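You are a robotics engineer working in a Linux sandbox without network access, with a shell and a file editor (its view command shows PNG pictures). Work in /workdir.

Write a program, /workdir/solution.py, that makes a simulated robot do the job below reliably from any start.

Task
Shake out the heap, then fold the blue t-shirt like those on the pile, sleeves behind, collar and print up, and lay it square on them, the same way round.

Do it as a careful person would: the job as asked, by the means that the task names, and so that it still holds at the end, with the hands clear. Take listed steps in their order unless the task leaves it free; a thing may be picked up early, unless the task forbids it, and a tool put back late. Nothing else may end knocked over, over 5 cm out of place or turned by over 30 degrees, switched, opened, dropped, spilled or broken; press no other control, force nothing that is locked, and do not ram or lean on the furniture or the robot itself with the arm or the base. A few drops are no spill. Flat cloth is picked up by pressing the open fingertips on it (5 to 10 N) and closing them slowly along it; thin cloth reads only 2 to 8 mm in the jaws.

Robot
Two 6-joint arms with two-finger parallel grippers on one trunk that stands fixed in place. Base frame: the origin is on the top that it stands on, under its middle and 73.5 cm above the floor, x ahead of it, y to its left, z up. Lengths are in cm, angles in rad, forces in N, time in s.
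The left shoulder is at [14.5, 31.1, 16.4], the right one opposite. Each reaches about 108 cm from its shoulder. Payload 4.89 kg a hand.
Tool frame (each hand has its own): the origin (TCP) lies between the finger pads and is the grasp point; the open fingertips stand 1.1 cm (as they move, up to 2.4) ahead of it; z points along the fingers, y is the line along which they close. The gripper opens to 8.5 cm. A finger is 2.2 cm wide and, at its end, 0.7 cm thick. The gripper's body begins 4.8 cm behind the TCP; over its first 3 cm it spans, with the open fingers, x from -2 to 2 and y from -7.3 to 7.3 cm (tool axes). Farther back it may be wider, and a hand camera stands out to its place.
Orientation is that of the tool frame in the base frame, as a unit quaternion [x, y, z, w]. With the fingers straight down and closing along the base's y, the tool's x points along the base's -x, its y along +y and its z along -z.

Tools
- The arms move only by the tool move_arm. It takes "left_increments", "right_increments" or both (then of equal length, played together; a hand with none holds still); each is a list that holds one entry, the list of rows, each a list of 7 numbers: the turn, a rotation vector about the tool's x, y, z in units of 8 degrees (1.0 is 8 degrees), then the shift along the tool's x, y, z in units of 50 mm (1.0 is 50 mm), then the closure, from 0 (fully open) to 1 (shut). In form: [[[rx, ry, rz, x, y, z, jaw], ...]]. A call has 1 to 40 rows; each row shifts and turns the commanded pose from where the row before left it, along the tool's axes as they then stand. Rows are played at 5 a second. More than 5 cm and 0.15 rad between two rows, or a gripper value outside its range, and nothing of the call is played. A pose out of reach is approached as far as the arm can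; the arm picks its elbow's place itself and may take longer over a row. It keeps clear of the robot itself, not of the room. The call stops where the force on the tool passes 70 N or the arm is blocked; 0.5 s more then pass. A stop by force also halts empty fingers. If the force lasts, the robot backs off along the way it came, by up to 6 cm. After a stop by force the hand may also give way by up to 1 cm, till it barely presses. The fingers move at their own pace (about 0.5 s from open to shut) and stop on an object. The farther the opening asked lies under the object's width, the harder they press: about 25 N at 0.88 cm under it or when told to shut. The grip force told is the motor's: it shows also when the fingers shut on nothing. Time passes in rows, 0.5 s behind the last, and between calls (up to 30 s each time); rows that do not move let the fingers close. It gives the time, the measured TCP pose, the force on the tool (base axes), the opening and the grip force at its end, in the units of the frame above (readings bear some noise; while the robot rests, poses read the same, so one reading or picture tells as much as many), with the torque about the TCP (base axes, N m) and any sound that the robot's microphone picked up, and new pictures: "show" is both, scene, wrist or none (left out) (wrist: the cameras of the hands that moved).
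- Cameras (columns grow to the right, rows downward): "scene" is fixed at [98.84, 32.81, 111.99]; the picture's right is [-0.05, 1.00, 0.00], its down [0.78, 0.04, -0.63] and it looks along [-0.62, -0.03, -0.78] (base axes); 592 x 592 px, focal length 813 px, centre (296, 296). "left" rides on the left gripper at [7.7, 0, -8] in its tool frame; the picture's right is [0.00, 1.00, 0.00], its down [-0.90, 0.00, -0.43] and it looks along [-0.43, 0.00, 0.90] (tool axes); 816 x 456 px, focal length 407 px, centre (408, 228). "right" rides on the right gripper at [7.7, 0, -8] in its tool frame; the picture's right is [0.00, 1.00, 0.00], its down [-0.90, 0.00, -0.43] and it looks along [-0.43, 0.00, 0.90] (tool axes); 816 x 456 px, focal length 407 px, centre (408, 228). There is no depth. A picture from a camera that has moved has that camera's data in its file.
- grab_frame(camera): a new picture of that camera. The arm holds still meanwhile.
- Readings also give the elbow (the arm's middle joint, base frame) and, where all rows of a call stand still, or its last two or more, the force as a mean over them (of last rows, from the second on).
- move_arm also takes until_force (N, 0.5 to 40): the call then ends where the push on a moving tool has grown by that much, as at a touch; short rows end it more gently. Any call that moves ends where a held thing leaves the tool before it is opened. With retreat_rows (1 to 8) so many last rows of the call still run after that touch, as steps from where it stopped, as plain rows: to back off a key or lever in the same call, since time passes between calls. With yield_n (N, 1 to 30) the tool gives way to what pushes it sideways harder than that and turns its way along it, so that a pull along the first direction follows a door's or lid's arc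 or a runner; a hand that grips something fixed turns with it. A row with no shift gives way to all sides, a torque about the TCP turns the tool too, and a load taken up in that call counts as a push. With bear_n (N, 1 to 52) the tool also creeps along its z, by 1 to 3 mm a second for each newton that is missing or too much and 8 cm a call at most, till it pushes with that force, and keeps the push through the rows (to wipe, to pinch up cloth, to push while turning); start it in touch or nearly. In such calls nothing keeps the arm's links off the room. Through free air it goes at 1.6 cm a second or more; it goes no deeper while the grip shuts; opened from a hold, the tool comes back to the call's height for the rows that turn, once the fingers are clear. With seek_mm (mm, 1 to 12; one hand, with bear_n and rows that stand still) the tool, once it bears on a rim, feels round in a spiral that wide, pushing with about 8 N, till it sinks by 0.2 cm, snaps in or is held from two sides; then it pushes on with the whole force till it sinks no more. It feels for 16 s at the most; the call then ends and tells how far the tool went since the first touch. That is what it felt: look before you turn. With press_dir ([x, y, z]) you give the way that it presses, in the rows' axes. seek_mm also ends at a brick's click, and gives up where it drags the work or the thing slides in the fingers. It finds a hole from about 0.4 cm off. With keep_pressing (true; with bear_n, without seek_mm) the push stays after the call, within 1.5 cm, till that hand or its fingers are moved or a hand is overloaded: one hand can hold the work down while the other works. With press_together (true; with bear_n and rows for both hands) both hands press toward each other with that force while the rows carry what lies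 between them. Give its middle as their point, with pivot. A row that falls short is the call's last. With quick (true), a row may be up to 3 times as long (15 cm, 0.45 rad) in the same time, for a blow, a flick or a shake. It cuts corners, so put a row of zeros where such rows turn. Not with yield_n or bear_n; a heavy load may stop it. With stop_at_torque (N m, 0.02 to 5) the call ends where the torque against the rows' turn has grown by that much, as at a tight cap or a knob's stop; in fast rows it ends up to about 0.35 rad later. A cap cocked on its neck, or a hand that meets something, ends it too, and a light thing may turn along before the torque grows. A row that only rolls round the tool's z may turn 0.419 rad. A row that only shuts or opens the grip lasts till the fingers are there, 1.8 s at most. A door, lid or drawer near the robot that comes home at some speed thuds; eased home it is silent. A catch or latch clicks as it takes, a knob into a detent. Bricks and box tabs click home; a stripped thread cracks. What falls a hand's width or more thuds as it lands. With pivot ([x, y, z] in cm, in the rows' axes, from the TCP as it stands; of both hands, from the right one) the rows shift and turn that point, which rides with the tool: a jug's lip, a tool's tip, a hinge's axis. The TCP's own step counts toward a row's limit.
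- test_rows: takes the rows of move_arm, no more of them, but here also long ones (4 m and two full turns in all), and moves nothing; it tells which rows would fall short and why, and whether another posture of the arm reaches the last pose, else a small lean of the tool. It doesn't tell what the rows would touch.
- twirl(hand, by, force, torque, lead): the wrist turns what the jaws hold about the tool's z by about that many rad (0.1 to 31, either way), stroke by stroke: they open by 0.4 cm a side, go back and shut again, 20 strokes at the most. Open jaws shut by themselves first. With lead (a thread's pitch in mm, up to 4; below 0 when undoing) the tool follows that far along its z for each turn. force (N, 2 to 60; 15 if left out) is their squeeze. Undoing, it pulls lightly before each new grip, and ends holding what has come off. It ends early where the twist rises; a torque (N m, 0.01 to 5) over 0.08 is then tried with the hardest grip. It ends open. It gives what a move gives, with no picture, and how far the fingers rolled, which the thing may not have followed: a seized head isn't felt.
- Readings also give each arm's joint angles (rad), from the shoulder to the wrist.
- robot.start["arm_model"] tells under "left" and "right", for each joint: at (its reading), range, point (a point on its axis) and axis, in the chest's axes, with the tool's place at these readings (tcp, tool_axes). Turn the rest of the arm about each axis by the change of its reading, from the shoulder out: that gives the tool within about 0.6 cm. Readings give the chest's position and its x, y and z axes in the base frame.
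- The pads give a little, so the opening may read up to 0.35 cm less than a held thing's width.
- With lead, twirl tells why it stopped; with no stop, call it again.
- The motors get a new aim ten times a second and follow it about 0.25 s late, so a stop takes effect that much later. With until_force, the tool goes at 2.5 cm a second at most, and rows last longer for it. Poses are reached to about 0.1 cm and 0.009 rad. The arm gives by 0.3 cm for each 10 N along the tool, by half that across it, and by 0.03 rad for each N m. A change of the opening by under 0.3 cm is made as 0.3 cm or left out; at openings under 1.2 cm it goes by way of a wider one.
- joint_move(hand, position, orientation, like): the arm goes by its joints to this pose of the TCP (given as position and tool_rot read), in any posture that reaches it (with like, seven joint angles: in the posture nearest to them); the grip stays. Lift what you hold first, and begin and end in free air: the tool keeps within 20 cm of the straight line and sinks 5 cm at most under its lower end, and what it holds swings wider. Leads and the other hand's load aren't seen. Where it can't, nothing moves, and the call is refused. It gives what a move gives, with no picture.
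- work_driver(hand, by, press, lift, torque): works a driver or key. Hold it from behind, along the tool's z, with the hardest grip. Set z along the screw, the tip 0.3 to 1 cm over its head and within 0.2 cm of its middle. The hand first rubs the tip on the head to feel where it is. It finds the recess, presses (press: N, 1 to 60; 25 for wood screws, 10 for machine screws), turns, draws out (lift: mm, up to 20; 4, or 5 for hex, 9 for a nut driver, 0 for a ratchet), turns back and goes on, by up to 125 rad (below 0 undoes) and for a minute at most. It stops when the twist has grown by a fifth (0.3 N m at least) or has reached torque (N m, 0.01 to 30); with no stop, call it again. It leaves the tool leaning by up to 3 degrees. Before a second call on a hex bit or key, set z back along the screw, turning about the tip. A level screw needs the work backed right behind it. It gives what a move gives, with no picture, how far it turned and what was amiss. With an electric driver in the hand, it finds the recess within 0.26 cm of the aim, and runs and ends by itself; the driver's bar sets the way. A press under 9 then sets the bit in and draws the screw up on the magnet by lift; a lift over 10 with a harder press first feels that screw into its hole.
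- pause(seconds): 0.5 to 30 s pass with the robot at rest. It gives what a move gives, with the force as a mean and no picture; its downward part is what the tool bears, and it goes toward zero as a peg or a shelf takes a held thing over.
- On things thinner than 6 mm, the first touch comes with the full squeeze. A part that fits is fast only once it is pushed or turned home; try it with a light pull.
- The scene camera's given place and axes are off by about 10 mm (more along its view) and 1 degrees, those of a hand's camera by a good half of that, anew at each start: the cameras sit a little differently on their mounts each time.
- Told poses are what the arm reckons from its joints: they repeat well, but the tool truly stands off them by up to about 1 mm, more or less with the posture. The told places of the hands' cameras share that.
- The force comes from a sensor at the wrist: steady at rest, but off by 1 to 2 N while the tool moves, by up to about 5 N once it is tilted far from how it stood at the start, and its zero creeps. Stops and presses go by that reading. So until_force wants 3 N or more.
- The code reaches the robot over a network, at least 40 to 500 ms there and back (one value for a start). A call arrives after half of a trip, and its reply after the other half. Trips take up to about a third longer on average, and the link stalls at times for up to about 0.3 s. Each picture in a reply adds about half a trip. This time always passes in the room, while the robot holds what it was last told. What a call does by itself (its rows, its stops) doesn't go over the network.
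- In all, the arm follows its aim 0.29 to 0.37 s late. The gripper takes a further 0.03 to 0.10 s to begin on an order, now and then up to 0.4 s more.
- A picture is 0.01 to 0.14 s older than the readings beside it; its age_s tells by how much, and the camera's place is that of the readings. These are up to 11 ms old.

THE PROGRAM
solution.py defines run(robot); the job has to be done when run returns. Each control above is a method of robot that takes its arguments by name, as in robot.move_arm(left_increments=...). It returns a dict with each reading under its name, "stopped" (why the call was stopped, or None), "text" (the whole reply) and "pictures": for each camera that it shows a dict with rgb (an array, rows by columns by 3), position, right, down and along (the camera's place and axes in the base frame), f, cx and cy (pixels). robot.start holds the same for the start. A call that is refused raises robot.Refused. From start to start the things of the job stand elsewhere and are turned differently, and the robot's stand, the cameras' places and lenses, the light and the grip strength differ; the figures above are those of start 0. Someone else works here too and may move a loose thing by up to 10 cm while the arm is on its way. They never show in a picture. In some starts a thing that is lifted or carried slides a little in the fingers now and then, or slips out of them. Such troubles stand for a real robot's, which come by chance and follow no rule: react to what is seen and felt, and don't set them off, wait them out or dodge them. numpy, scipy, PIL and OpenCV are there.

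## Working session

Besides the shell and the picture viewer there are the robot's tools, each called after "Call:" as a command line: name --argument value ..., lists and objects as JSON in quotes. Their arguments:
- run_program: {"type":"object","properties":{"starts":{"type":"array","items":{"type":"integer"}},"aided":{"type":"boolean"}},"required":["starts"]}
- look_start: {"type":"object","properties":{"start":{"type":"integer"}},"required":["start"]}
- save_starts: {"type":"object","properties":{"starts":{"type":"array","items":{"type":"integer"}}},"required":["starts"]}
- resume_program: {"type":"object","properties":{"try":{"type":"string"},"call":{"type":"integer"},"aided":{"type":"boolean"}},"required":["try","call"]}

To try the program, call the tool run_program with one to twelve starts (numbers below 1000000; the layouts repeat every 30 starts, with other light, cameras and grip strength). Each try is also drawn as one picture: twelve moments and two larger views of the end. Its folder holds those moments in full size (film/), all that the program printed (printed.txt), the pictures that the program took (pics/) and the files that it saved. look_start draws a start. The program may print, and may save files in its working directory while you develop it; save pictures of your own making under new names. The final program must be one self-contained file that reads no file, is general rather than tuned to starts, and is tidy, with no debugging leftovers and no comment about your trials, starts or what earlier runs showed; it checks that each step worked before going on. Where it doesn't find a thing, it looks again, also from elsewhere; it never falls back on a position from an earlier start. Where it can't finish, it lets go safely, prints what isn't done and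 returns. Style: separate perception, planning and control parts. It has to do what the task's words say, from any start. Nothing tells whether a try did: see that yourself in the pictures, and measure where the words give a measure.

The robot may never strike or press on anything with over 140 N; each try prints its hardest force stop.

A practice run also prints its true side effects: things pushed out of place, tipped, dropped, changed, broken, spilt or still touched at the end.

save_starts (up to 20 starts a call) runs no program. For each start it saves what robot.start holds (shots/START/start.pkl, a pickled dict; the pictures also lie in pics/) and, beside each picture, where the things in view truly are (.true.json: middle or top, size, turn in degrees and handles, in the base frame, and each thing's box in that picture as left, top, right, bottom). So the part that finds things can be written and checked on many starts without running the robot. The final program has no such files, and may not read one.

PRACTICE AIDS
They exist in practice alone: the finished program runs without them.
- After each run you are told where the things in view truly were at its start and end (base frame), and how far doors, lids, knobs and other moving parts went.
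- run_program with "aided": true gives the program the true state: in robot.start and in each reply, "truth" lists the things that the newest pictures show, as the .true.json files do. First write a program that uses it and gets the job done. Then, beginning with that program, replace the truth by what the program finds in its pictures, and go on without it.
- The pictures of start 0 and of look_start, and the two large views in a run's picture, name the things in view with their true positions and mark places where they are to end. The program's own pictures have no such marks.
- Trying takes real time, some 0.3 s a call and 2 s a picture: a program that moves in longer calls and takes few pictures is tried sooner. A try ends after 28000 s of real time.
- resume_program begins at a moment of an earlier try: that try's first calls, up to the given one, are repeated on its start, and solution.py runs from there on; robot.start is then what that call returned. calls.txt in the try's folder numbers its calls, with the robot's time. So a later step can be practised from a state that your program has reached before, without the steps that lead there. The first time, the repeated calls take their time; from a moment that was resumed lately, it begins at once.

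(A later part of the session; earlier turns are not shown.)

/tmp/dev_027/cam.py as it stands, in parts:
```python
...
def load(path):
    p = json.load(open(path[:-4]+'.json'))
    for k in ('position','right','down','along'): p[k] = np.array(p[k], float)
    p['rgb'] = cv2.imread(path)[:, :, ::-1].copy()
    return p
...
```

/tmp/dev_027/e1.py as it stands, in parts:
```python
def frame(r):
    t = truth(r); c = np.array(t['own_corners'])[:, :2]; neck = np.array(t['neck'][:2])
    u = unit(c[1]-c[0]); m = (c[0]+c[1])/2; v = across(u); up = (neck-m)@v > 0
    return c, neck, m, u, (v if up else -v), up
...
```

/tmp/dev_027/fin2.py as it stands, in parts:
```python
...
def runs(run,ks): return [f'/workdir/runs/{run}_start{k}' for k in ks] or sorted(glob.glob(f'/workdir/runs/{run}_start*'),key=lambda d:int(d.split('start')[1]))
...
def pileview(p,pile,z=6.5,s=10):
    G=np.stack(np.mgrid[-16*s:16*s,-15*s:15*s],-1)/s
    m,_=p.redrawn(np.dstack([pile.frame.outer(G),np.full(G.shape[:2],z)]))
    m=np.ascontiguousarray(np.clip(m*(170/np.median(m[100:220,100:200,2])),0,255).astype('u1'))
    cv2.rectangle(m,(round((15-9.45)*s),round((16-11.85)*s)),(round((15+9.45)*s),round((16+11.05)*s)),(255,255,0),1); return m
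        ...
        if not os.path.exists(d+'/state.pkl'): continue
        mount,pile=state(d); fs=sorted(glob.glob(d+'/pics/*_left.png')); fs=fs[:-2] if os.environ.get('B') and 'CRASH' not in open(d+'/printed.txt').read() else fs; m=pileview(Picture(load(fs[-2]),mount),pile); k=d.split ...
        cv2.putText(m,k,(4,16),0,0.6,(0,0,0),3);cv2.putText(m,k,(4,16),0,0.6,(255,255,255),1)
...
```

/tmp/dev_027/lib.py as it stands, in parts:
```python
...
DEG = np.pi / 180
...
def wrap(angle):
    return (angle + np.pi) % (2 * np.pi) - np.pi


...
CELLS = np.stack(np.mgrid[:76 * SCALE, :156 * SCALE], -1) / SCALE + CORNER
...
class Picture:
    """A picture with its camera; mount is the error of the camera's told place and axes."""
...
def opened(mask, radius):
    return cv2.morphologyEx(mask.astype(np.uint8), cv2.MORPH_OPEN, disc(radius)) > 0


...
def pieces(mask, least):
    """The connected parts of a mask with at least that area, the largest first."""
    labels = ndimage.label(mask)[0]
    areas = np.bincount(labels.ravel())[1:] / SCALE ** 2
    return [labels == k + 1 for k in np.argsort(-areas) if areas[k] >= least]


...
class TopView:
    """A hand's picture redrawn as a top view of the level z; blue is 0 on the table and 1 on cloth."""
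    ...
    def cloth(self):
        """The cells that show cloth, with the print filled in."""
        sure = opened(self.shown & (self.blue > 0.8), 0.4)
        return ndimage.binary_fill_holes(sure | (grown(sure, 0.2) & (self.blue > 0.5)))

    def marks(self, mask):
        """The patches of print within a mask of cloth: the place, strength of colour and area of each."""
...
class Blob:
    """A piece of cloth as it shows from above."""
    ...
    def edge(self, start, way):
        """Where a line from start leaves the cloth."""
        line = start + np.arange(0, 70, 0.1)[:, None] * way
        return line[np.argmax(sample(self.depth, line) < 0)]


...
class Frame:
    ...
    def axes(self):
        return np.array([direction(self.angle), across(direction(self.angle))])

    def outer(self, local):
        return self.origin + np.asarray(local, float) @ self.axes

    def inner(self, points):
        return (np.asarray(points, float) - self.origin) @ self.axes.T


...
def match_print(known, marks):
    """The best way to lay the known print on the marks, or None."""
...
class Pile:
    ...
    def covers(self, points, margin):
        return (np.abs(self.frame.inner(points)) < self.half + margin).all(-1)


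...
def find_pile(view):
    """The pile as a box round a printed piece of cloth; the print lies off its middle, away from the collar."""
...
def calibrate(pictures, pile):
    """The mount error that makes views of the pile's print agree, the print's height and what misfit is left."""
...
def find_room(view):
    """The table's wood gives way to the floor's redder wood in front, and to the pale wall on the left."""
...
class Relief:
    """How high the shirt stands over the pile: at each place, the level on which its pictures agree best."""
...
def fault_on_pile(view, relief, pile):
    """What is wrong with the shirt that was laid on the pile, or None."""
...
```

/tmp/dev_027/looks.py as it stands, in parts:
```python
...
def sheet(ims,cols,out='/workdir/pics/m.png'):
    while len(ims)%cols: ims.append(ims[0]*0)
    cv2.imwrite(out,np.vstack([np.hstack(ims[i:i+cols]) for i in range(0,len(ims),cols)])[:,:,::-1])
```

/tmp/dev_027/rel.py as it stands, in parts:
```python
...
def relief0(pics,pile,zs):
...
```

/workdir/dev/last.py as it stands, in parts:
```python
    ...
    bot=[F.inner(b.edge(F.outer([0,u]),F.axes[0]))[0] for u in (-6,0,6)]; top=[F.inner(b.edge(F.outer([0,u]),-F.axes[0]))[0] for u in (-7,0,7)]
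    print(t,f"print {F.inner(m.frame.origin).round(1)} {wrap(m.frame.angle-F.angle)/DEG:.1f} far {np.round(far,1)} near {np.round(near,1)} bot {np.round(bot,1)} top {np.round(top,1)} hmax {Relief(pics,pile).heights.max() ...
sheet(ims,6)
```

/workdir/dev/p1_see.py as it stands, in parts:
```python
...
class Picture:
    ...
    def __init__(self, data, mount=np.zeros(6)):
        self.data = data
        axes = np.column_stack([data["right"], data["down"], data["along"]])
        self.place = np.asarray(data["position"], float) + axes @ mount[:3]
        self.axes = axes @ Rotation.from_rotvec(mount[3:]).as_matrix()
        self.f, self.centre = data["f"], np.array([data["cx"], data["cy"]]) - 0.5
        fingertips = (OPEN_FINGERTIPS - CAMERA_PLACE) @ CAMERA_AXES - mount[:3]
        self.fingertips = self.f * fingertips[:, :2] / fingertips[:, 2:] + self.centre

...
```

```bash
cd /workdir; ls runs/027_start207; ls runs/027_start207/pics | head -50; cat runs/027_start207/printed.txt; head -40 runs/027_start207/calls.txt; cat dev/looks.py dev/rel.py
```

```text
calls.txt
film
film.png
pics
printed.txt
solution.py
000_left.json
000_left.png
000_right.json
000_right.png
000_scene.json
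000_scene.png
002_left.json
002_left.png
004_left.json
004_left.png
007_left.json
007_left.png
009_left.json
009_left.png
011_left.json
011_left.png
014_left.json
014_left.png
016_left.json
016_left.png
018_left.json
018_left.png
035_left.json
035_left.png
038_left.json
038_left.png
048_scene.json
048_scene.png
053_left.json
053_left.png
056_left.json
056_left.png
068_left.json
068_left.png
071_left.json
071_left.png
087_left.json
087_left.png
089_left.json
089_left.png
092_left.json
092_left.png
122_left.json
122_left.png
125_left.json
125_left.png
127_left.json
127_left.png
141_left.json
141_left.png
shirt shaken out
shirt laid flat
shirt halved
shirt stacked
it sticks out: folding it again
shirt trailed out
shirt shaken out
setback: no clear path
shirt shaken out
shirt shaken out
shirt shaken out
setback: the left hand fell short (None)
setback: a pinch came up empty
setback: a pinch came up empty
setback: a pinch came up empty
setback: a pinch came up empty
setback: a pinch came up empty
shirt shaken out
shirt laid flat
shirt halved
shirt stacked
it is not of the pile's size: folding it again
shirt trailed out
shirt shaken out
setback: no clear path
setback: a pinch came up empty
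Not done: a pinch came up empty.
1 1.8 s move_arm
2 1.9 s grab_frame
3 3.5 s move_arm
4 3.5 s grab_frame
5 5.6 s move_arm
6 5.7 s grab_frame
7 8.1 s move_arm
8 8.2 s grab_frame
9 9.8 s move_arm
10 9.9 s grab_frame
11 12.0 s move_arm
12 12.1 s grab_frame
13 14.4 s move_arm
14 14.5 s grab_frame
15 16.2 s move_arm
16 16.3 s grab_frame
17 17.9 s test_rows
18 21.1 s move_arm
19 22.3 s move_arm
20 25.5 s move_arm
21 27.0 s move_arm
22 29.9 s move_arm
23 35.6 s move_arm
24 36.6 s move_arm
25 38.3 s move_arm
26 43.1 s move_arm
27 44.9 s move_arm
28 48.0 s move_arm
29 48.0 s grab_frame
30 50.3 s move_arm
31 50.4 s grab_frame
32 51.4 s test_rows
33 54.5 s move_arm
34 55.7 s move_arm
35 59.0 s move_arm
36 60.6 s move_arm
37 64.7 s move_arm
38 67.3 s move_arm
39 67.4 s grab_frame
40 73.0 s move_arm
"""All look pictures of the unaided runs, as (name, Shirt, pile, room)."""
import sys,os,glob,re,pickle; sys.path.insert(0,'/workdir/dev')
from cam import load
from lib import *
from fin2 import state
def looks(runs):
    for d in sorted(sum([glob.glob(f'/workdir/runs/{r}_start*') if '_' not in r else [f'/workdir/runs/{r}'] for r in runs],[])):
        if not os.path.exists(d+'/state.pkl'): continue
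        mount,pile=state(d); fs=[f for f in sorted(glob.glob(d+'/pics/*.png')) if not os.path.basename(f).startswith('000')]
        L=open(d+'/log.txt').read(); m=re.search(r'front=([0-9.]+), left=([0-9.]+)',L); room=Room(float(m[1]),float(m[2]),-24); n=-1
        for l in L.split('\n'):
            if 'grab_frame' in l and l.startswith('#'): n+=1
            if l.startswith('SEE'):
                v=TopView(Picture(load(fs[n]),mount),0.6)
                yield d.split('/')[-1].replace('_start','.')[1:]+'.'+l.split()[1], find_shirt(v,pile,room), pile, room
def px(p): return (int((p[1]-CORNER[1])*SCALE), int((p[0]-CORNER[0])*SCALE))
def draw(shirt):
    return np.ascontiguousarray(np.clip(shirt.view.rgb*(170/np.median(shirt.view.rgb[shirt.mask][:, 2])), 0, 255).astype(np.uint8))
def tile(m,shirt,name,w=225):
    c=int(np.clip(px(shirt.centre)[0],160,620)); m=cv2.resize(m[50:330,c-160:c+160],(w,w*7//8),interpolation=cv2.INTER_AREA)
    cv2.putText(m,name,(3,13),0,0.42,(0,0,0),3);cv2.putText(m,name,(3,13),0,0.42,(255,255,255),1); return m
def sheet(ims,cols,out='/workdir/pics/m.png'):
    while len(ims)%cols: ims.append(ims[0]*0)
    cv2.imwrite(out,np.vstack([np.hstack(ims[i:i+cols]) for i in range(0,len(ims),cols)])[:,:,::-1])
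#!/usr/bin/env python3
"""rel.py run tags starts: top view, relief and oblique view"""
import sys,os,pickle; sys.path.insert(0,'/workdir/dev')
from looks import *
from fin2 import runs,pileview
def relief0(pics,pile,zs):
    G=np.stack(np.mgrid[-16*10:16*10,-15*10:15*10],-1)/10; P=pile.frame.outer(G); sc=[]
    for z in zs:
        T=[]
        for p in pics:
            g=np.log(p.redrawn(np.dstack([P,np.full(P.shape[:2],z)]))[0].sum(-1)+20)
            g=cv2.GaussianBlur(g,(0,0),0.8)-cv2.GaussianBlur(g,(0,0),4)
            T.append(g/np.sqrt(cv2.GaussianBlur(g*g,(0,0),4)+1e-5))
        sc.append(cv2.GaussianBlur(sum(a*b for a,b in combinations(T,2))/3,(0,0),5))
    sc=np.array(sc); return zs[sc.argmax(0)],sc.max(0)
if __name__=='__main__':
  run,tags=sys.argv[1],sys.argv[2].split(','); ims=[]
  for d in runs(run,sys.argv[3:]):
    mount,pile=state(d); col=[]
    for t in tags:
        P=pickle.load(open(f'{d}/x_{t[:2]}.pkl','rb')); pics=[Picture(x,mount) for x in P[:3]]
        if 't' in t[2:]:
            m=pileview(pics[2],pile,6.0); cv2.putText(m,d[-2:]+t[:2],(4,16),0,0.6,(0,0,0),3);cv2.putText(m,d[-2:]+t[:2],(4,16),0,0.6,(255,255,255),1); col.append(m)
        if 'r' in t[2:]:
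            h,s=relief0(pics,pile,np.arange(-1,11,0.25)); m=np.ascontiguousarray(cv2.applyColorMap(np.clip((h-2)*32,0,255).astype('u1'),cv2.COLORMAP_TURBO)[...,::-1])
            cv2.rectangle(m,(round((15-9.45)*10),round((16-11.85)*10)),(round((15+9.45)*10),round((16+11.05)*10)),(255,255,255),1); col.append(m)
        if 'o' in t[2:]:
            o=P[3]['rgb'][110:350,228:588].astype('f4'); o=np.clip(o*170/np.median(o[90:130,140:220,2]),0,255).astype('u1'); col.append(cv2.resize(o,(300,200),interpolation=cv2.INTER_AREA))
    ims.append(np.vstack(col))
  sheet(ims,6)
```

```bash
cd /workdir; cat > dev/clean.py <<'E'
#!/usr/bin/env python3
"""clean.py run [starts]: measure all inspections of a clean run from its pictures"""
import sys,os,pickle,glob; sys.path.insert(0,'/workdir/dev')
from looks import *
from fin2 import runs,pileview
from rel import relief0
def yaw(p): return np.degrees(np.arctan2(p['right'][1],p['right'][0]))-90
def recover(d):
    fs=[f for f in sorted(glob.glob(d+'/pics/*_left.png')) if not os.path.basename(f).startswith('000')]
    P=[load(f) for f in fs]
    tri=[i for i in range(len(P)-2) if -85<yaw(P[i])<-35 and 35<yaw(P[i+1])<85 and abs(yaw(P[i+2]))<20]
    i=tri[0]
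    pile=find_pile(TopView(Picture(P[i-1]),4.0)); fit=calibrate(P[i-1:i+3],pile); mount=fit[0]
    pile=find_pile(TopView(Picture(P[i+2],mount),fit[1]))
    room=find_room(TopView(Picture(P[0],mount),0))
    out=[]
    for j in tri[1:]:
        # newest pile check before it
        for k in range(j-1,0,-1):
            if abs(P[k]['position'][2]-42)<3 and abs(yaw(P[k]))<20 and np.linalg.norm(P[k]['position'][:2]-pile.frame.origin-[6,0])<12 and k-2 not in tri[1:]:
                v=TopView(Picture(P[k],mount),pile.top)
                m=match_print(pile.marks,v.marks(v.cloth()&pile.covers(CELLS,11)))
                if m is not None and len(m.pairs)>=6 and m.misfit<0.2: pile=replace(pile,frame=m.frame); break
        out.append((os.path.basename(fs[j])[:3],pile,[Picture(x,mount) for x in P[j:j+3]]))
    return mount,pile,room,fs,P,out
def measure(t,pile,pics):
    v=TopView(pics[2],6.8); mask=max(pieces(opened(v.cloth(),0.4),100),key=lambda p:pile.covers(CELLS[p],0).sum())
    m=match_print(pile.marks,v.marks(mask)); v=TopView(pics[2],5.8); mask=max(pieces(opened(v.cloth(),0.4),100),key=lambda p:pile.covers(CELLS[p],0).sum()); b=Blob(mask); F=pile.frame
    far=[F.inner(b.edge(F.outer([u,0]),-F.axes[1]))[1] for u in (-7,0,7)]; near=[F.inner(b.edge(F.outer([u,0]),F.axes[1]))[1] for u in (-7,0,7)]
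    bot=[F.inner(b.edge(F.outer([0,u]),F.axes[0]))[0] for u in (-6,0,6)]; top=[F.inner(b.edge(F.outer([0,u]),-F.axes[0]))[0] for u in (-7,0,7)]
    R=Relief(pics,pile); v=TopView(pics[2],pile.top+1.8); f=fault_on_pile(v,R,pile)
    mask=max(pieces(opened(v.cloth(),0.4),100),key=lambda p:pile.covers(CELLS[p],0).sum()); o=F.inner(CELLS[opened(mask,0.8)])
    pr=f"{F.inner(m.frame.origin).round(1)} {wrap(m.frame.angle-F.angle)/DEG:.1f}" if m else None
    print(t,f"print {pr} far {np.round(far,1)} near {np.round(near,1)} bot {np.round(bot,1)} top {np.round(top,1)} hmax {R.heights.max()+pile.top:.1f} over {(-o.min(0)-pile.half).round(1)}{(o.max(0)-pile.half).round(1)}",f)
if __name__=='__main__':
    ims=[]
    for d in runs(sys.argv[1],sys.argv[2:]):
        out=recover(d)[-1]
        for n,(t,pile,pics) in enumerate(out):
            if not os.environ.get('ALL') and n+1<len(out) and int(out[n+1][0])-int(t)<90: continue
            t=d.split('start')[-1]+'.'+t; col=[]
            m=pileview(pics[2],pile,6.0); cv2.putText(m,t,(4,16),0,0.6,(0,0,0),3);cv2.putText(m,t,(4,16),0,0.6,(255,255,255),1); col.append(m)
            h,s=relief0(pics,pile,np.arange(-1,11,0.25)); m=np.ascontiguousarray(cv2.applyColorMap(np.clip((h-2)*32,0,255).astype('u1'),cv2.COLORMAP_TURBO)[...,::-1])
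            cv2.rectangle(m,(round((15-9.45)*10),round((16-11.85)*10)),(round((15+9.45)*10),round((16+11.05)*10)),(255,255,255),1); col.append(m)
            ims.append(np.vstack(col)); measure(t,pile,pics)
    sheet(ims,6)
E
time python3 dev/clean.py 027
```

```text
191.144 print [-0.5  0.3] 1.7 far [-10.1  -9.8  -9. ] near [ 9.6  9.8 10. ] bot [12.6 11.7 11.2] top [-10.4 -10.5 -11.9] hmax 8.7 over [1.1 0.8][1.3 0.8] None
199.142 print [-0.9  0.6] -0.0 far [-10.6 -10.6  -9.2] near [9.5 9.6 9.9] bot [10.8 10.9 10.8] top [-11.1 -10.6 -11.7] hmax 8.2 over [1.1 1.5][-0.1  0.7] None
200.141 print [-0.8  0.8] -5.2 far [ -9.7 -10.6 -11.9] near [11.  10.5  9.8] bot [10.3 11.3 11.8] top [-11.  -11.5 -11.7] hmax 9.3 over [0.9 2.1][0.6 1.3] it bulges
200.321 print [-0.1  0.3] 2.1 far [ -9.2 -10.6 -11.3] near [10.7 10.3 10.6] bot [11.8 11.5 11.4] top [-10.7 -10.9 -10.8] hmax 7.5 over [0.1 1.3][0.6 1. ] None
201.176 print [-0.2  0.7] 2.7 far [-10.3 -10.9 -10.8] near [11.1 11.3 11. ] bot [12.7 12.2 11.4] top [-10.1 -10.4 -11.9] hmax 8.1 over [0.7 1.3][1.4 1.8] None
202.133 print [-1.   0.3] 0.6 far [-10.2 -10.5 -10.3] near [9.8 9.7 9.7] bot [10.9 10.8 11. ] top [-11.2 -11.  -12. ] hmax 8.0 over [1.1 1.3][-0.   0.5] None
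203.109 print [-0.5  0.6] 0.7 far [-10.7 -11.5 -11.7] near [10.7 10.7 10.5] bot [ 9.6 11.2 11.2] top [-11.5 -11.4 -12.3] hmax 8.5 over [1.2 2. ][0.3 1.4] None
204.142 print [-0.9  0.7] -1.3 far [ -9.6 -10.2  -9.9] near [9.9 9.7 9.7] bot [10.5 11.1 11.5] top [-10.4 -10.4 -11.6] hmax 8.3 over [0.8 1.2][0.4 0.6] None
205.176 print [-0.4  0.6] -1.5 far [-10.7 -11.3 -11.4] near [10.  10.1  9.9] bot [10.9 10.9 10.8] top [-11.2 -11.7 -12.1] hmax 7.9 over [1.  2.3][-0.1  0.8] it sticks out
205.355 print [-0.8  0.6] 0.1 far [-9.  -9.  -9.2] near [10.1 10.1 10. ] bot [10.7 11.  10.7] top [-11.4 -11.  -11.6] hmax 9.4 over [ 1.1 -0.1][0.  0.9] it bulges
205.628 print [-0.9  0.6] -1.0 far [-10.3 -10.7 -11.5] near [10.1  9.9  9.8] bot [10.9 10.8 10.7] top [-11.  -10.8 -11.8] hmax 7.6 over [1.3 2.2][-0.1  0.9] it sticks out
206.142 print [-0.6  0.8] -1.7 far [ -9.4 -10.3 -11. ] near [10.1  9.8 10. ] bot [11.  10.9 11. ] top [-10.9 -10.2 -11.6] hmax 7.3 over [0.9 1.9][0.  0.9] None
207.122 print [-0.9  1.7] -1.0 far [ -8.7 -10.  -11. ] near [11.6 11.2 10.3] bot [11.  11.2 11. ] top [ -9.  -10.7 -11.9] hmax 8.3 over [0.8 1.5][0.2 2.3] it sticks out
207.386 print [-1.   1.4] -3.7 far [-10.   -9.8 -11.3] near [11.1 10.8 10.3] bot [11.  11.6 11.1] top [-11.1 -11.8 -12.1] hmax 8.8 over [1.  1.9][0.9 1.9] it is not of the pile's size
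208.133 print [-1.2  0.2] -1.2 far [-10.4 -11.  -10.7] near [9.5 9.6 9.5] bot [10.9 11.  10.8] top [-12.1 -11.3 -12. ] hmax 7.9 over [1.3 1.6][-0.2  0.4] None
209.144 print [-0.7  1.3] 1.8 far [-10.4 -10.8 -11. ] near [11.2 11.2 11.2] bot [12.  11.6 11.1] top [-10.5 -10.8 -12.2] hmax 7.9 over [1.4 1.6][0.7 1.8] it is not of the pile's size
209.356 print [-0.8  0.6] -1.9 far [ -9.  -11.  -11.5] near [10.7 10.7 10.4] bot [10.6 11.  11.2] top [-12.  -11.3 -11.7] hmax 8.4 over [1.1 1.8][0.1 1.3] None
real	1m15.919s
user	1m15.586s
sys	0m0.708s
```

View /workdir/pics/m.png

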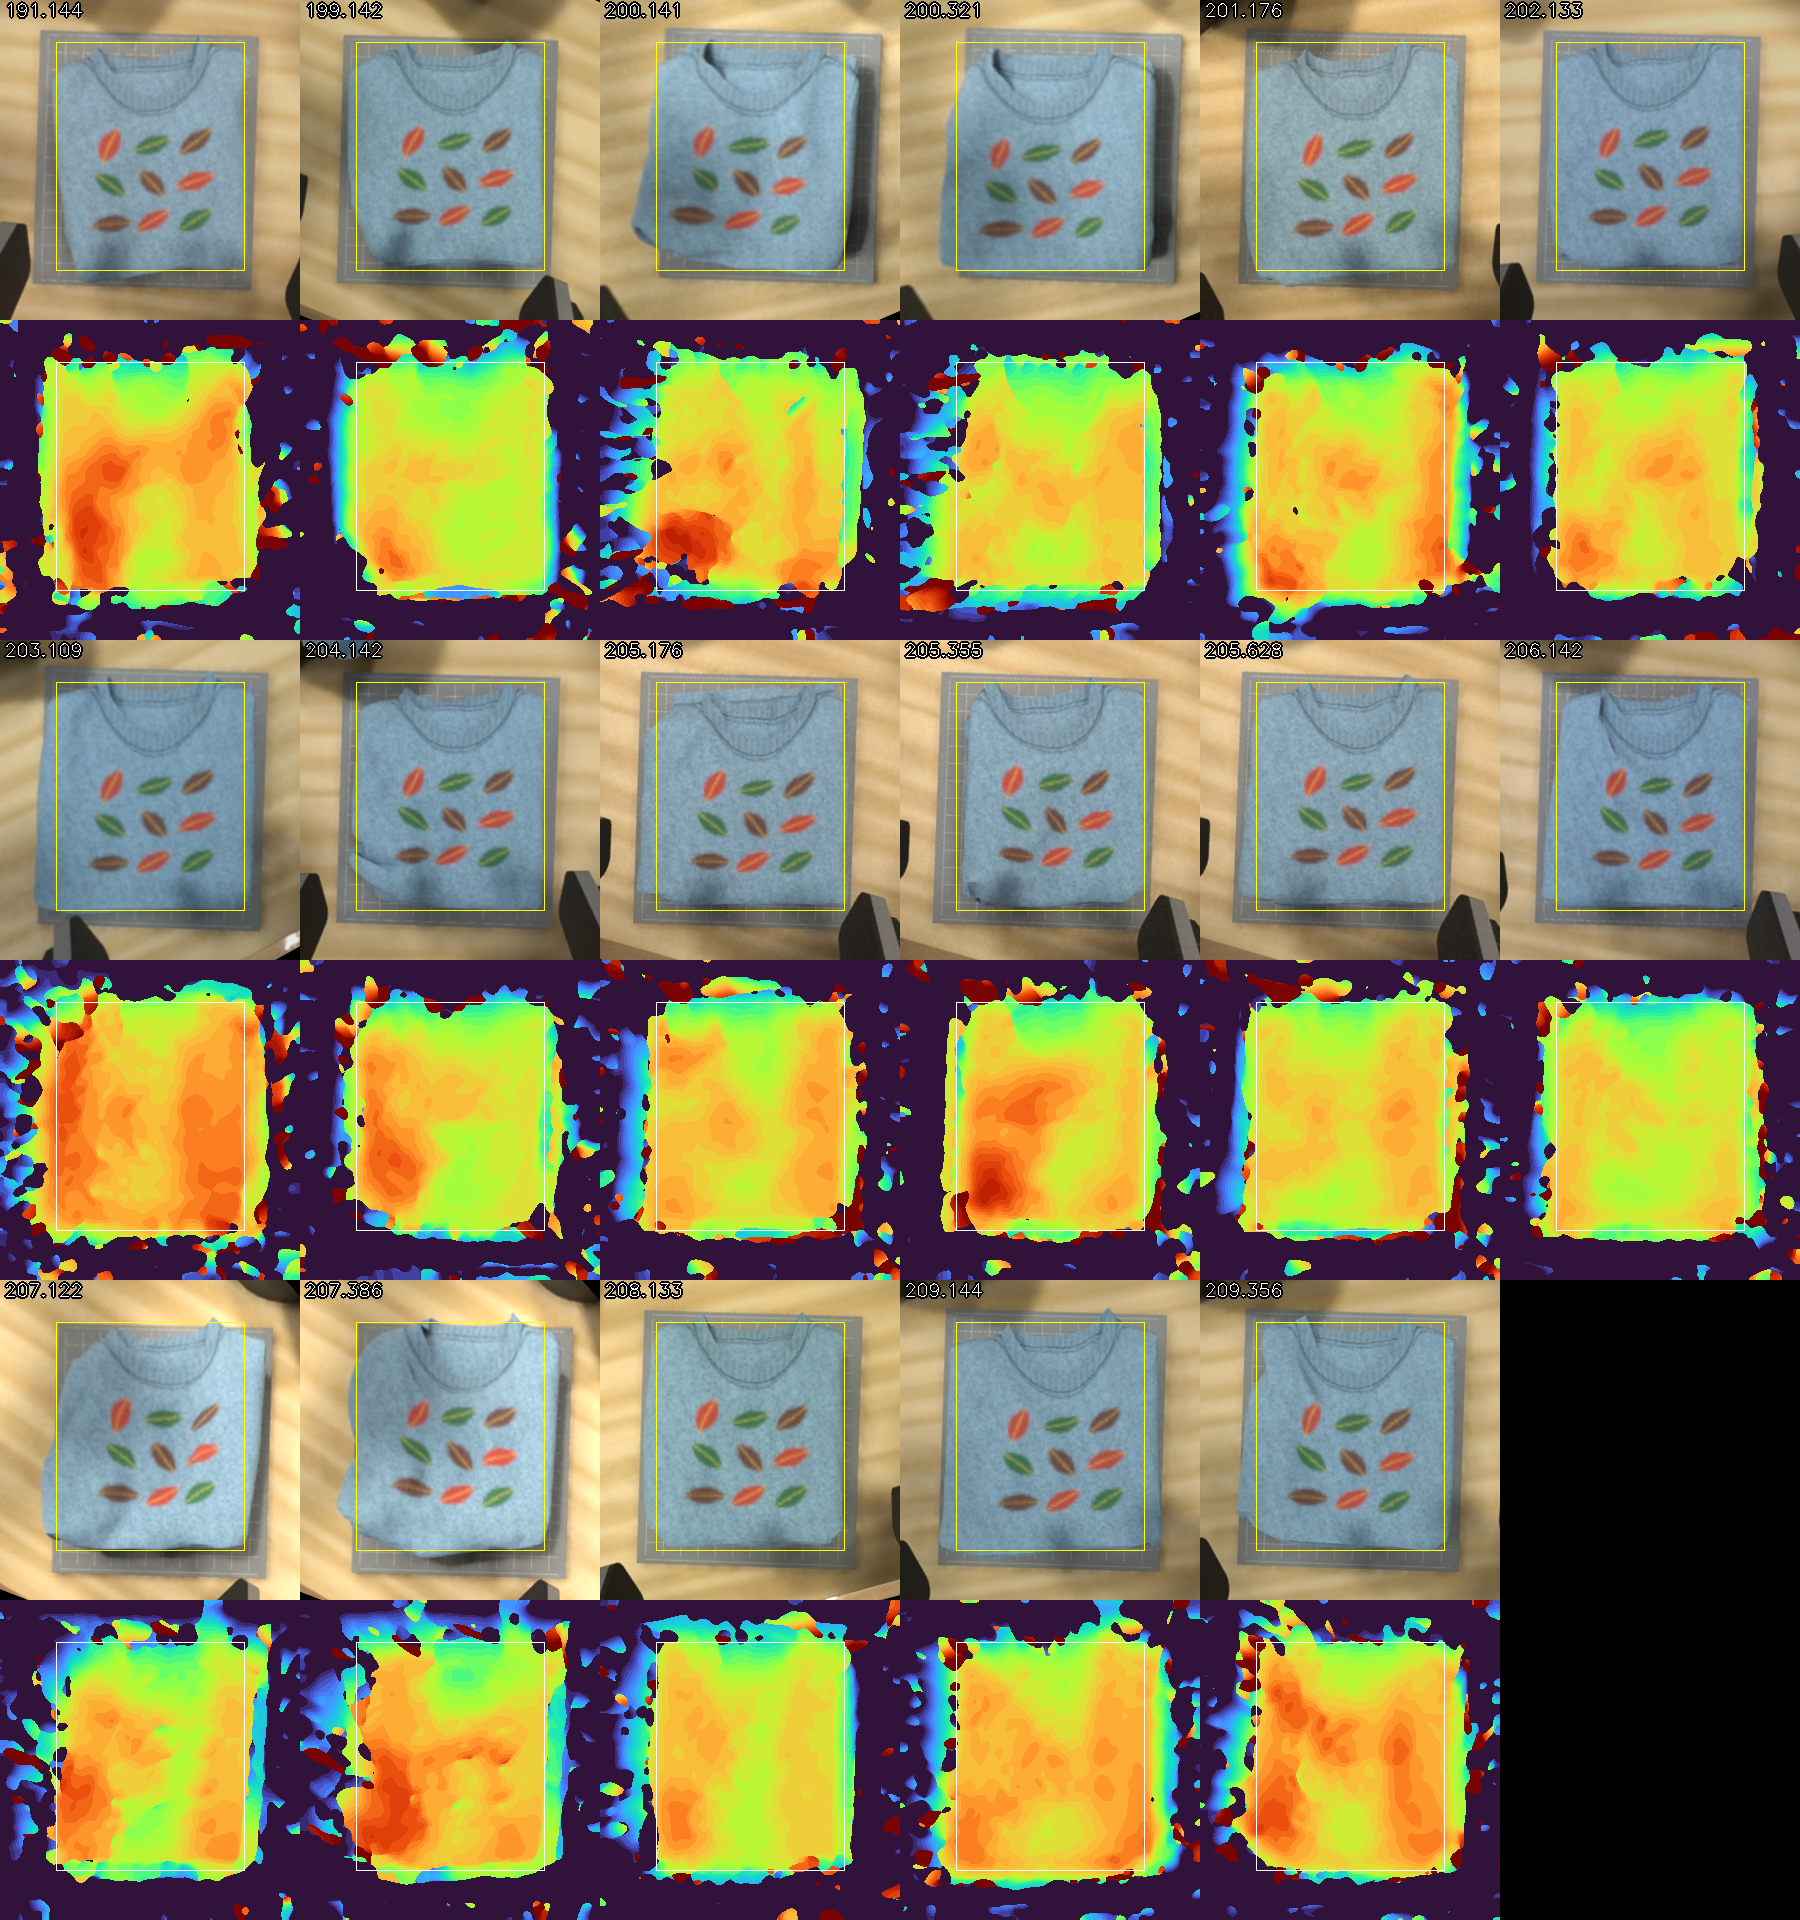

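```bash
cd /workdir; cp pics/m.png pics/m027.png; python3 dev/last.py 026
```

```text
69s1 print [-0.4  0.1] 2.6 far [-10.3 -10.8 -10.6] near [9.5 9.4 9.7] bot [11.5 11.  10.9] top [-10.8 -10.9 -11.7] hmax 7.4
70s1 print [-0.3  0.1] 0.1 far [-10.  -10.7 -10.6] near [10.1 10.   9.9] bot [11.6 11.1 11. ] top [-10.9 -10.4 -11.6] hmax 8.0
71s3 print [-1.   0.7] -1.3 far [ -9.9 -10.5 -10.2] near [10.3  9.8  9.8] bot [11.1 11.3 11.2] top [-10.4 -10.9 -12.1] hmax 8.1
72s1 print [-1.2  0.7] -0.3 far [-10.  -10.5 -10.5] near [10.5 10.2 10.2] bot [10.8 10.9 10.7] top [-11.8 -11.4 -12.1] hmax 8.1
73s1 print [-1.3  0. ] 2.3 far [-10.5 -10.3  -9.3] near [9.5 9.7 9.9] bot [11.  11.  10.9] top [-11.2 -11.2 -11.8] hmax 8.2
75s1 print [-0.3 -0.4] 1.8 far [-10.6 -10.4  -9.1] near [9.5 9.7 9.8] bot [11.6 11.1 11.1] top [-10.9 -10.5 -11.6] hmax 8.3
76s1 print [-0.1  0.6] 4.4 far [-10.4 -10.7 -10.7] near [ 9.6  9.6 10.1] bot [12.3 11.5 11.1] top [-10.2 -10.3 -11.5] hmax 7.0
77s1 print [-0.7  0.9] -2.3 far [-10.  -10.5 -10.7] near [10.1 10.1 10.1] bot [11.6 11.5 11.6] top [-10.  -10.5 -11.8] hmax 7.8
78s1 print [-1.2 -0.1] -0.0 far [-10.2 -10.2  -9.6] near [9.7 9.5 9.2] bot [11.3 10.9 10.6] top [-11.5 -11.3 -11.9] hmax 7.8
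79s3 print [-0.3  0.3] -1.3 far [-10.  -10.4  -9.9] near [10.3 10.1 10. ] bot [10.4 10.8 10.5] top [-12.3 -12.1 -12.4] hmax 7.9
110s0 print [-0.   0.4] 4.4 far [-10.8 -11.  -11.2] near [10.1 10.2 10.1] bot [12.6 11.9 11.3] top [-10.1 -10.  -10.7] hmax 7.7
117s1 print [ 0.5 -0.6] 5.5 far [-10.2 -10.2 -10.3] near [9.6 9.7 9.5] bot [12.2 11.6 11. ] top [-10.3  -9.7 -10.3] hmax 8.1
```

View /workdir/pics/m.png

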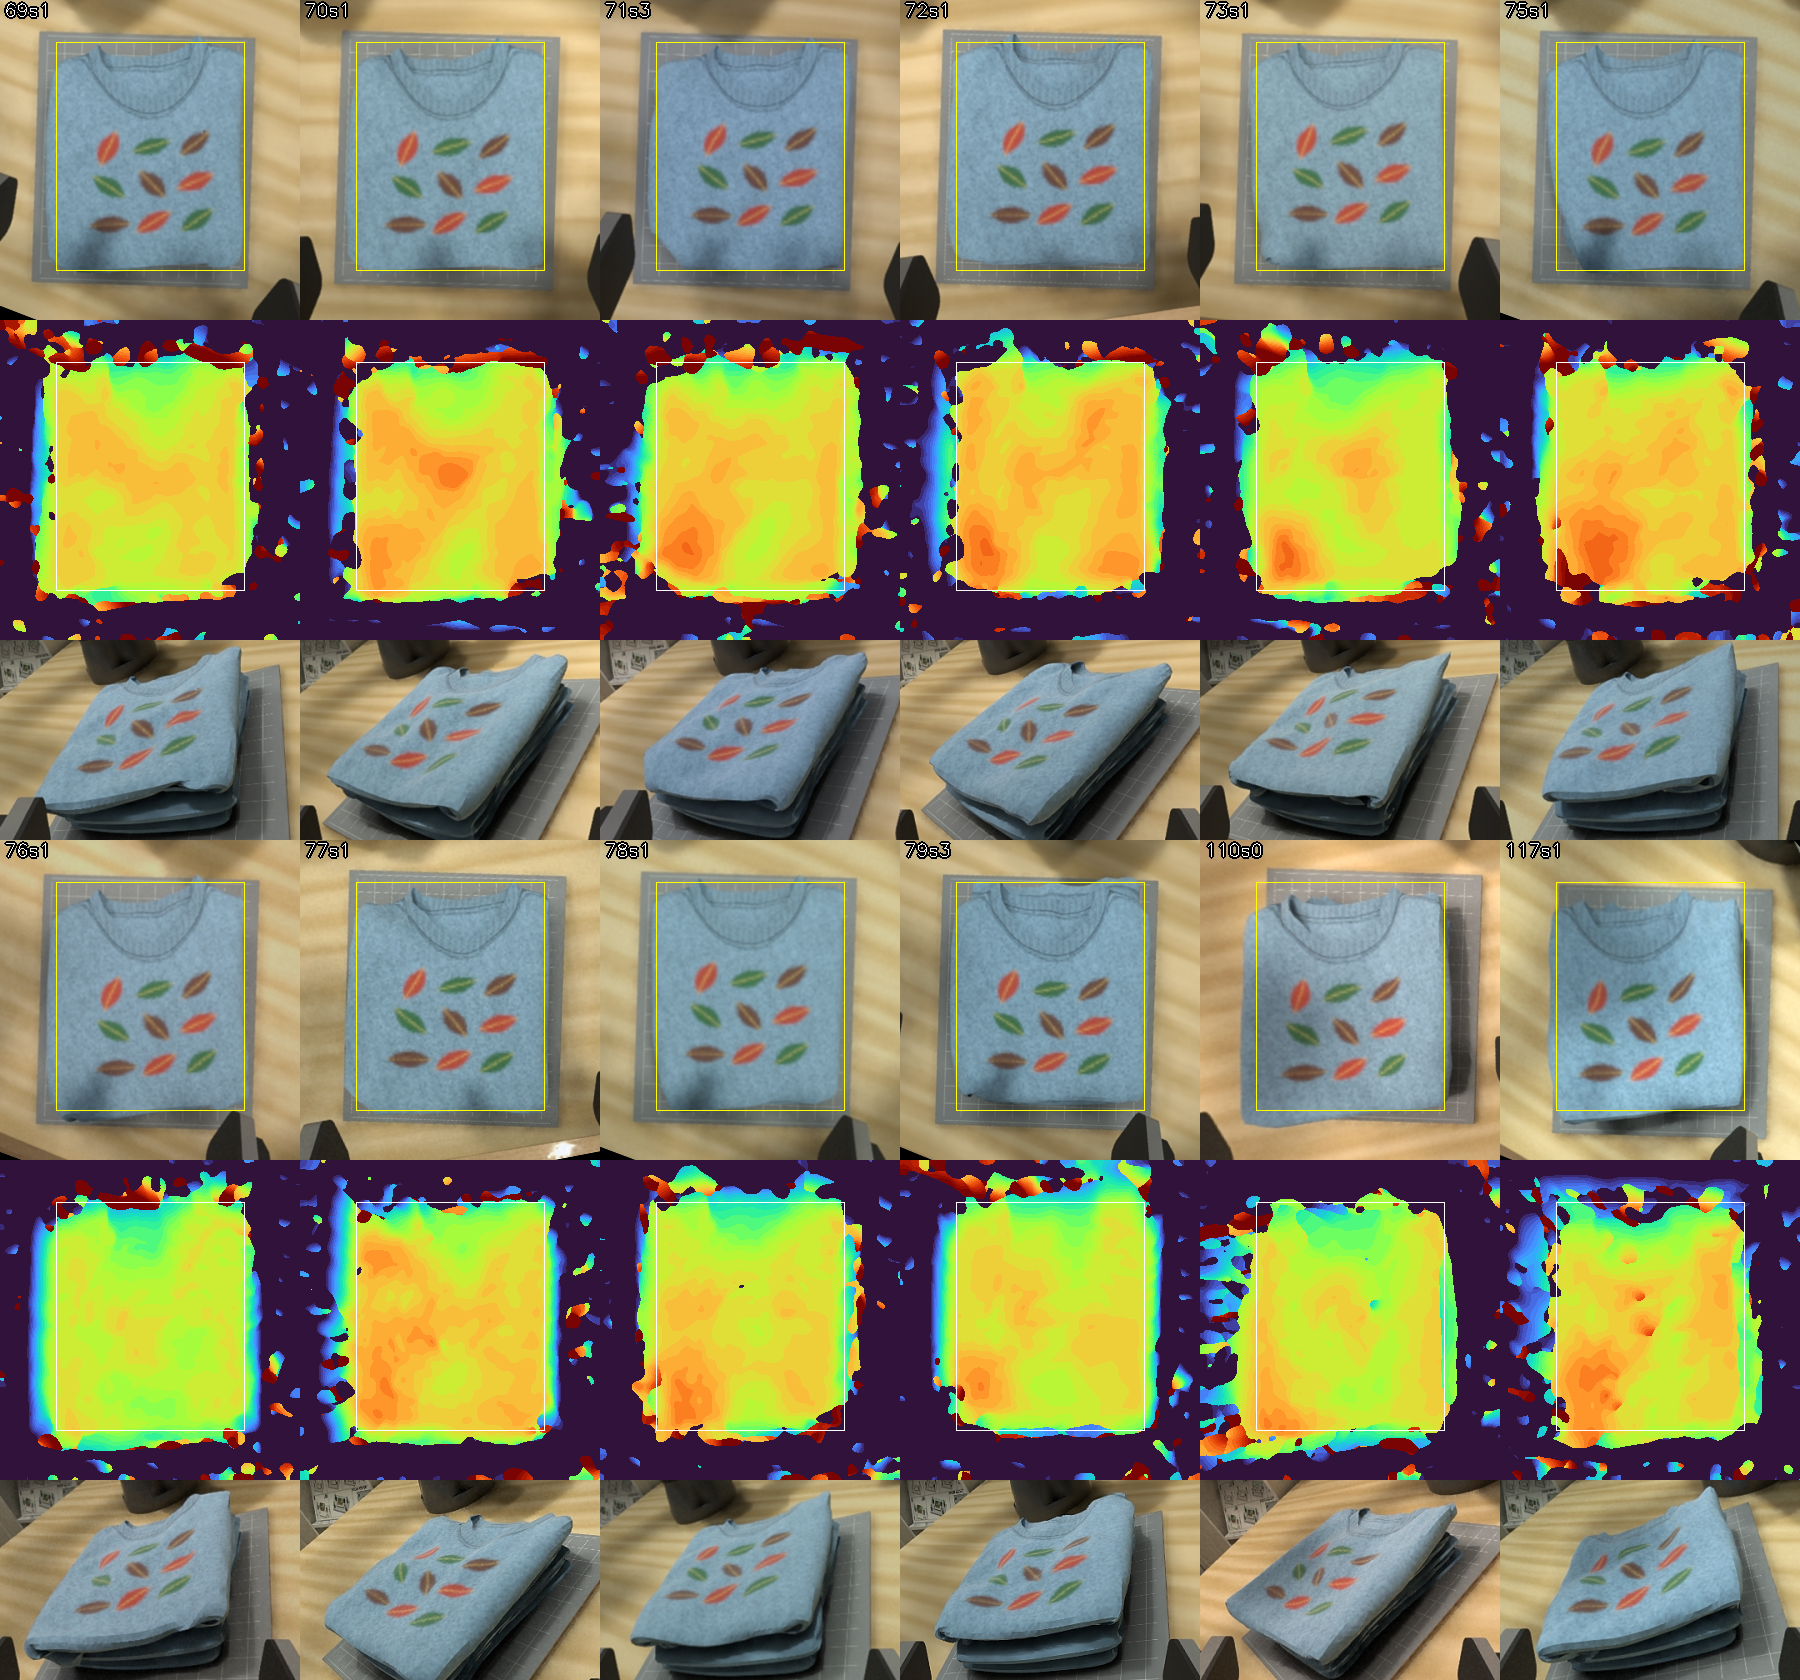

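```bash
cd /workdir; diff <(cat runs/026_start69/solution.py | sed -n '1,/dev only/p') solution.py
```

```text
6a7
> from functools import partial
12c13
< from scipy.optimize import least_squares, minimize
---
> from scipy.optimize import least_squares
161,162c162,163
<         self.contrast = np.median(values[values > table + 0.8 * (most - table)]) - table
<         self.blue = (blue - table) / max(self.contrast, 0.4)
---
>         contrast = np.median(values[values > table + 0.8 * (most - table)]) - table
>         self.blue = (blue - table) / max(contrast, 0.4)
193c194
<         self.area, self.centre = mask.sum() / SCALE ** 2, self.points.mean(0)
---
>         self.centre = self.points.mean(0)
400,401c401,402
<         band = ndimage.uniform_filter1d(sample(lines, edge[:, None] + np.arange(0.8, 2.8, 0.1)[:, None] * inward), 10, 0)
<         stitched = np.mean(band.max(1) > 2.5 * grain)
---
>         band = sample(lines, edge[:, None] + np.arange(0.8, 2.8, 0.1)[:, None] * inward)
>         stitched = np.mean(ndimage.uniform_filter1d(band, 10, 0).max(1) > 2.5 * grain)
407c408
<         known = whole and laid is not None and np.linalg.norm(np.array([a, b])[:, None] - laid, axis=-1).min(0).max() < 5
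---
>         known = whole and laid is not None and all(np.linalg.norm([a, b] - end, axis=1).min() < 5 for end in laid)
489,490c490,491
<     mask = max(pieces(opened(view.cloth(), 0.4), 100), key=lambda piece: pile.covers(CELLS[piece], 0).sum(), default=None)
<     if mask is None:
---
>     found = pieces(opened(view.cloth(), 0.4), 100)
>     if not found:
491a493
>     mask = max(found, key=lambda piece: pile.covers(CELLS[piece], 0).sum())
495c497
<     if np.abs(np.ptp(pile.frame.inner(outline), axis=0) - 2 * pile.half).max() > 3.1:
---
>     if np.abs(np.ptp(pile.frame.inner(outline), axis=0) - 2 * pile.half).max() > 3.4:
644c646,647
<     squares = (balls ** 2).sum(-1)[..., None] + (others ** 2).sum(-1)[..., None, :] - 2 * balls @ others.swapaxes(-1, -2)
---
>     products = balls @ others.swapaxes(-1, -2)
>     squares = (balls ** 2).sum(-1)[..., None] + (others ** 2).sum(-1)[..., None, :] - 2 * products
720c723
<     def route(self, now, stops, step, turn, swing=False, hanging=False, drape=None):
---
>     def route(self, now, stops, step, turn, swing=False, hanging=False, correct=None):
723c726
<         With drape, a flat direction, the cloth is to hang in place even where the hands have to lean that way.
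---
>         correct takes the frames as planned and as wished, and makes up for the leans that the hands had to take.
739,740c742,743
<             if drape is not None:
<                 frames = draped(frames, drape)
---
>             if correct:
>                 frames = correct(frames, wishes)
745a749,750
>         if correct:
>             return self.route(now, stops, step, turn, swing, hanging)
835,837c840,842
< def draped(frames, way):
<     """The frames of both hands, taken back and down by as much as their leans that way hold the cloth out and up."""
<     leans = {h: np.array([pose.lean @ way for pose in poses]) for h, poses in frames.items()}
---
> def keep_hanging_line(way, frames, wishes):
>     """Takes both hands back and down by as much as their leans that way hold the cloth out and up."""
>     leans = {h: [(pose.lean - wish.lean) @ way for pose, wish in zip(frames[h], wishes[h])] for h in HANDS}
839,840c844,851
<     return {h: [pose.shifted(-DRAPE * at(out * way, 1 - np.cos(lean))) for pose, out, lean in zip(poses, outs, leans[h])]
<             for h, poses in frames.items()}
---
>     return {h: [pose.shifted(-DRAPE * at(out * way, 1 - np.cos(lean)))
>                 for pose, out, lean in zip(frames[h], outs, leans[h])] for h in HANDS}
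> 
> 
> def keep_pinched_line(way, frames, wishes):
>     """Shifts each hand that way till the ridge of cloth between its pads lies where it was wished."""
>     return {h: [pose.shifted(at((wish.tcp() - pose.tcp())[:2] @ way * way, 0))
>                 for pose, wish in zip(frames[h], wishes[h])] for h in HANDS}
982c993
<     places = ((5.3, top + 37, 0, 0), (5.3, turning_z + 16, -5, 0), (-0.7 - half, turning_z, -5, 0),
---
>     places = ((4.8, top + 37, 0, 0), (4.8, turning_z + 16, -8, 0), (-1.2 - half, turning_z, -8, 0),
989c1000
<     """Holds along either side's fold line of the halved shirt; the soft collar end gathers more, so it is held wider."""
---
>     """Holds along either side's fold line of the halved shirt; the soft collar end gathers more and is held wider."""
1136,1137c1147,1148
<     def move(self, *stops, pace=CAREFUL, hanging=False, drape=None, **options):
<         self.play(self.planner.route(self.poses(), stops, hanging=hanging, drape=drape, **pace), **options)
---
>     def move(self, *stops, pace=CAREFUL, hanging=False, correct=None, **options):
>         self.play(self.planner.route(self.poses(), stops, hanging=hanging, correct=correct, **pace), **options)
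1314,1315c1325,1326
<     def put_down(self, step, stations, span, corner=None, pace=CAREFUL):
<         self.hands.carry(stations, span, pace=pace)
---
>     def put_down(self, step, stations, span, corner=None, **options):
>         self.hands.carry(stations, span, **options)
1354,1356c1365,1368
<         self.hands.carry(hold.stations[1:3], span + 1, rest=10)
<         self.hands.carry(hold.stations[3:5], span + 1, rest=2, pace=GENTLE, drape=self.pile.frame.axes[1])
<         self.put_down("stacked", hold.stations[5:], span + 1, pace=GENTLE)
---
>         sideways, taut = self.pile.frame.axes[1], span + 1
>         self.hands.carry(hold.stations[1:3], taut, rest=10)
>         self.hands.carry(hold.stations[3:5], taut, rest=2, pace=GENTLE, correct=partial(keep_hanging_line, sideways))
>         self.put_down("stacked", hold.stations[5:], taut, pace=GENTLE, correct=partial(keep_pinched_line, sideways))
1425c1437,1438
<         hem = find_hem(shirt, self.room, last not in ("laid flat", "halved"), self.laid.ends if last == "turned" else None)
---
>         hem = find_hem(shirt, self.room, by_shape=last not in ("laid flat", "halved"),
>                        laid=self.laid.ends if last == "turned" else None)
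1470,1472d1482
< 
< 
< # ---------------- dev only ----------------
```

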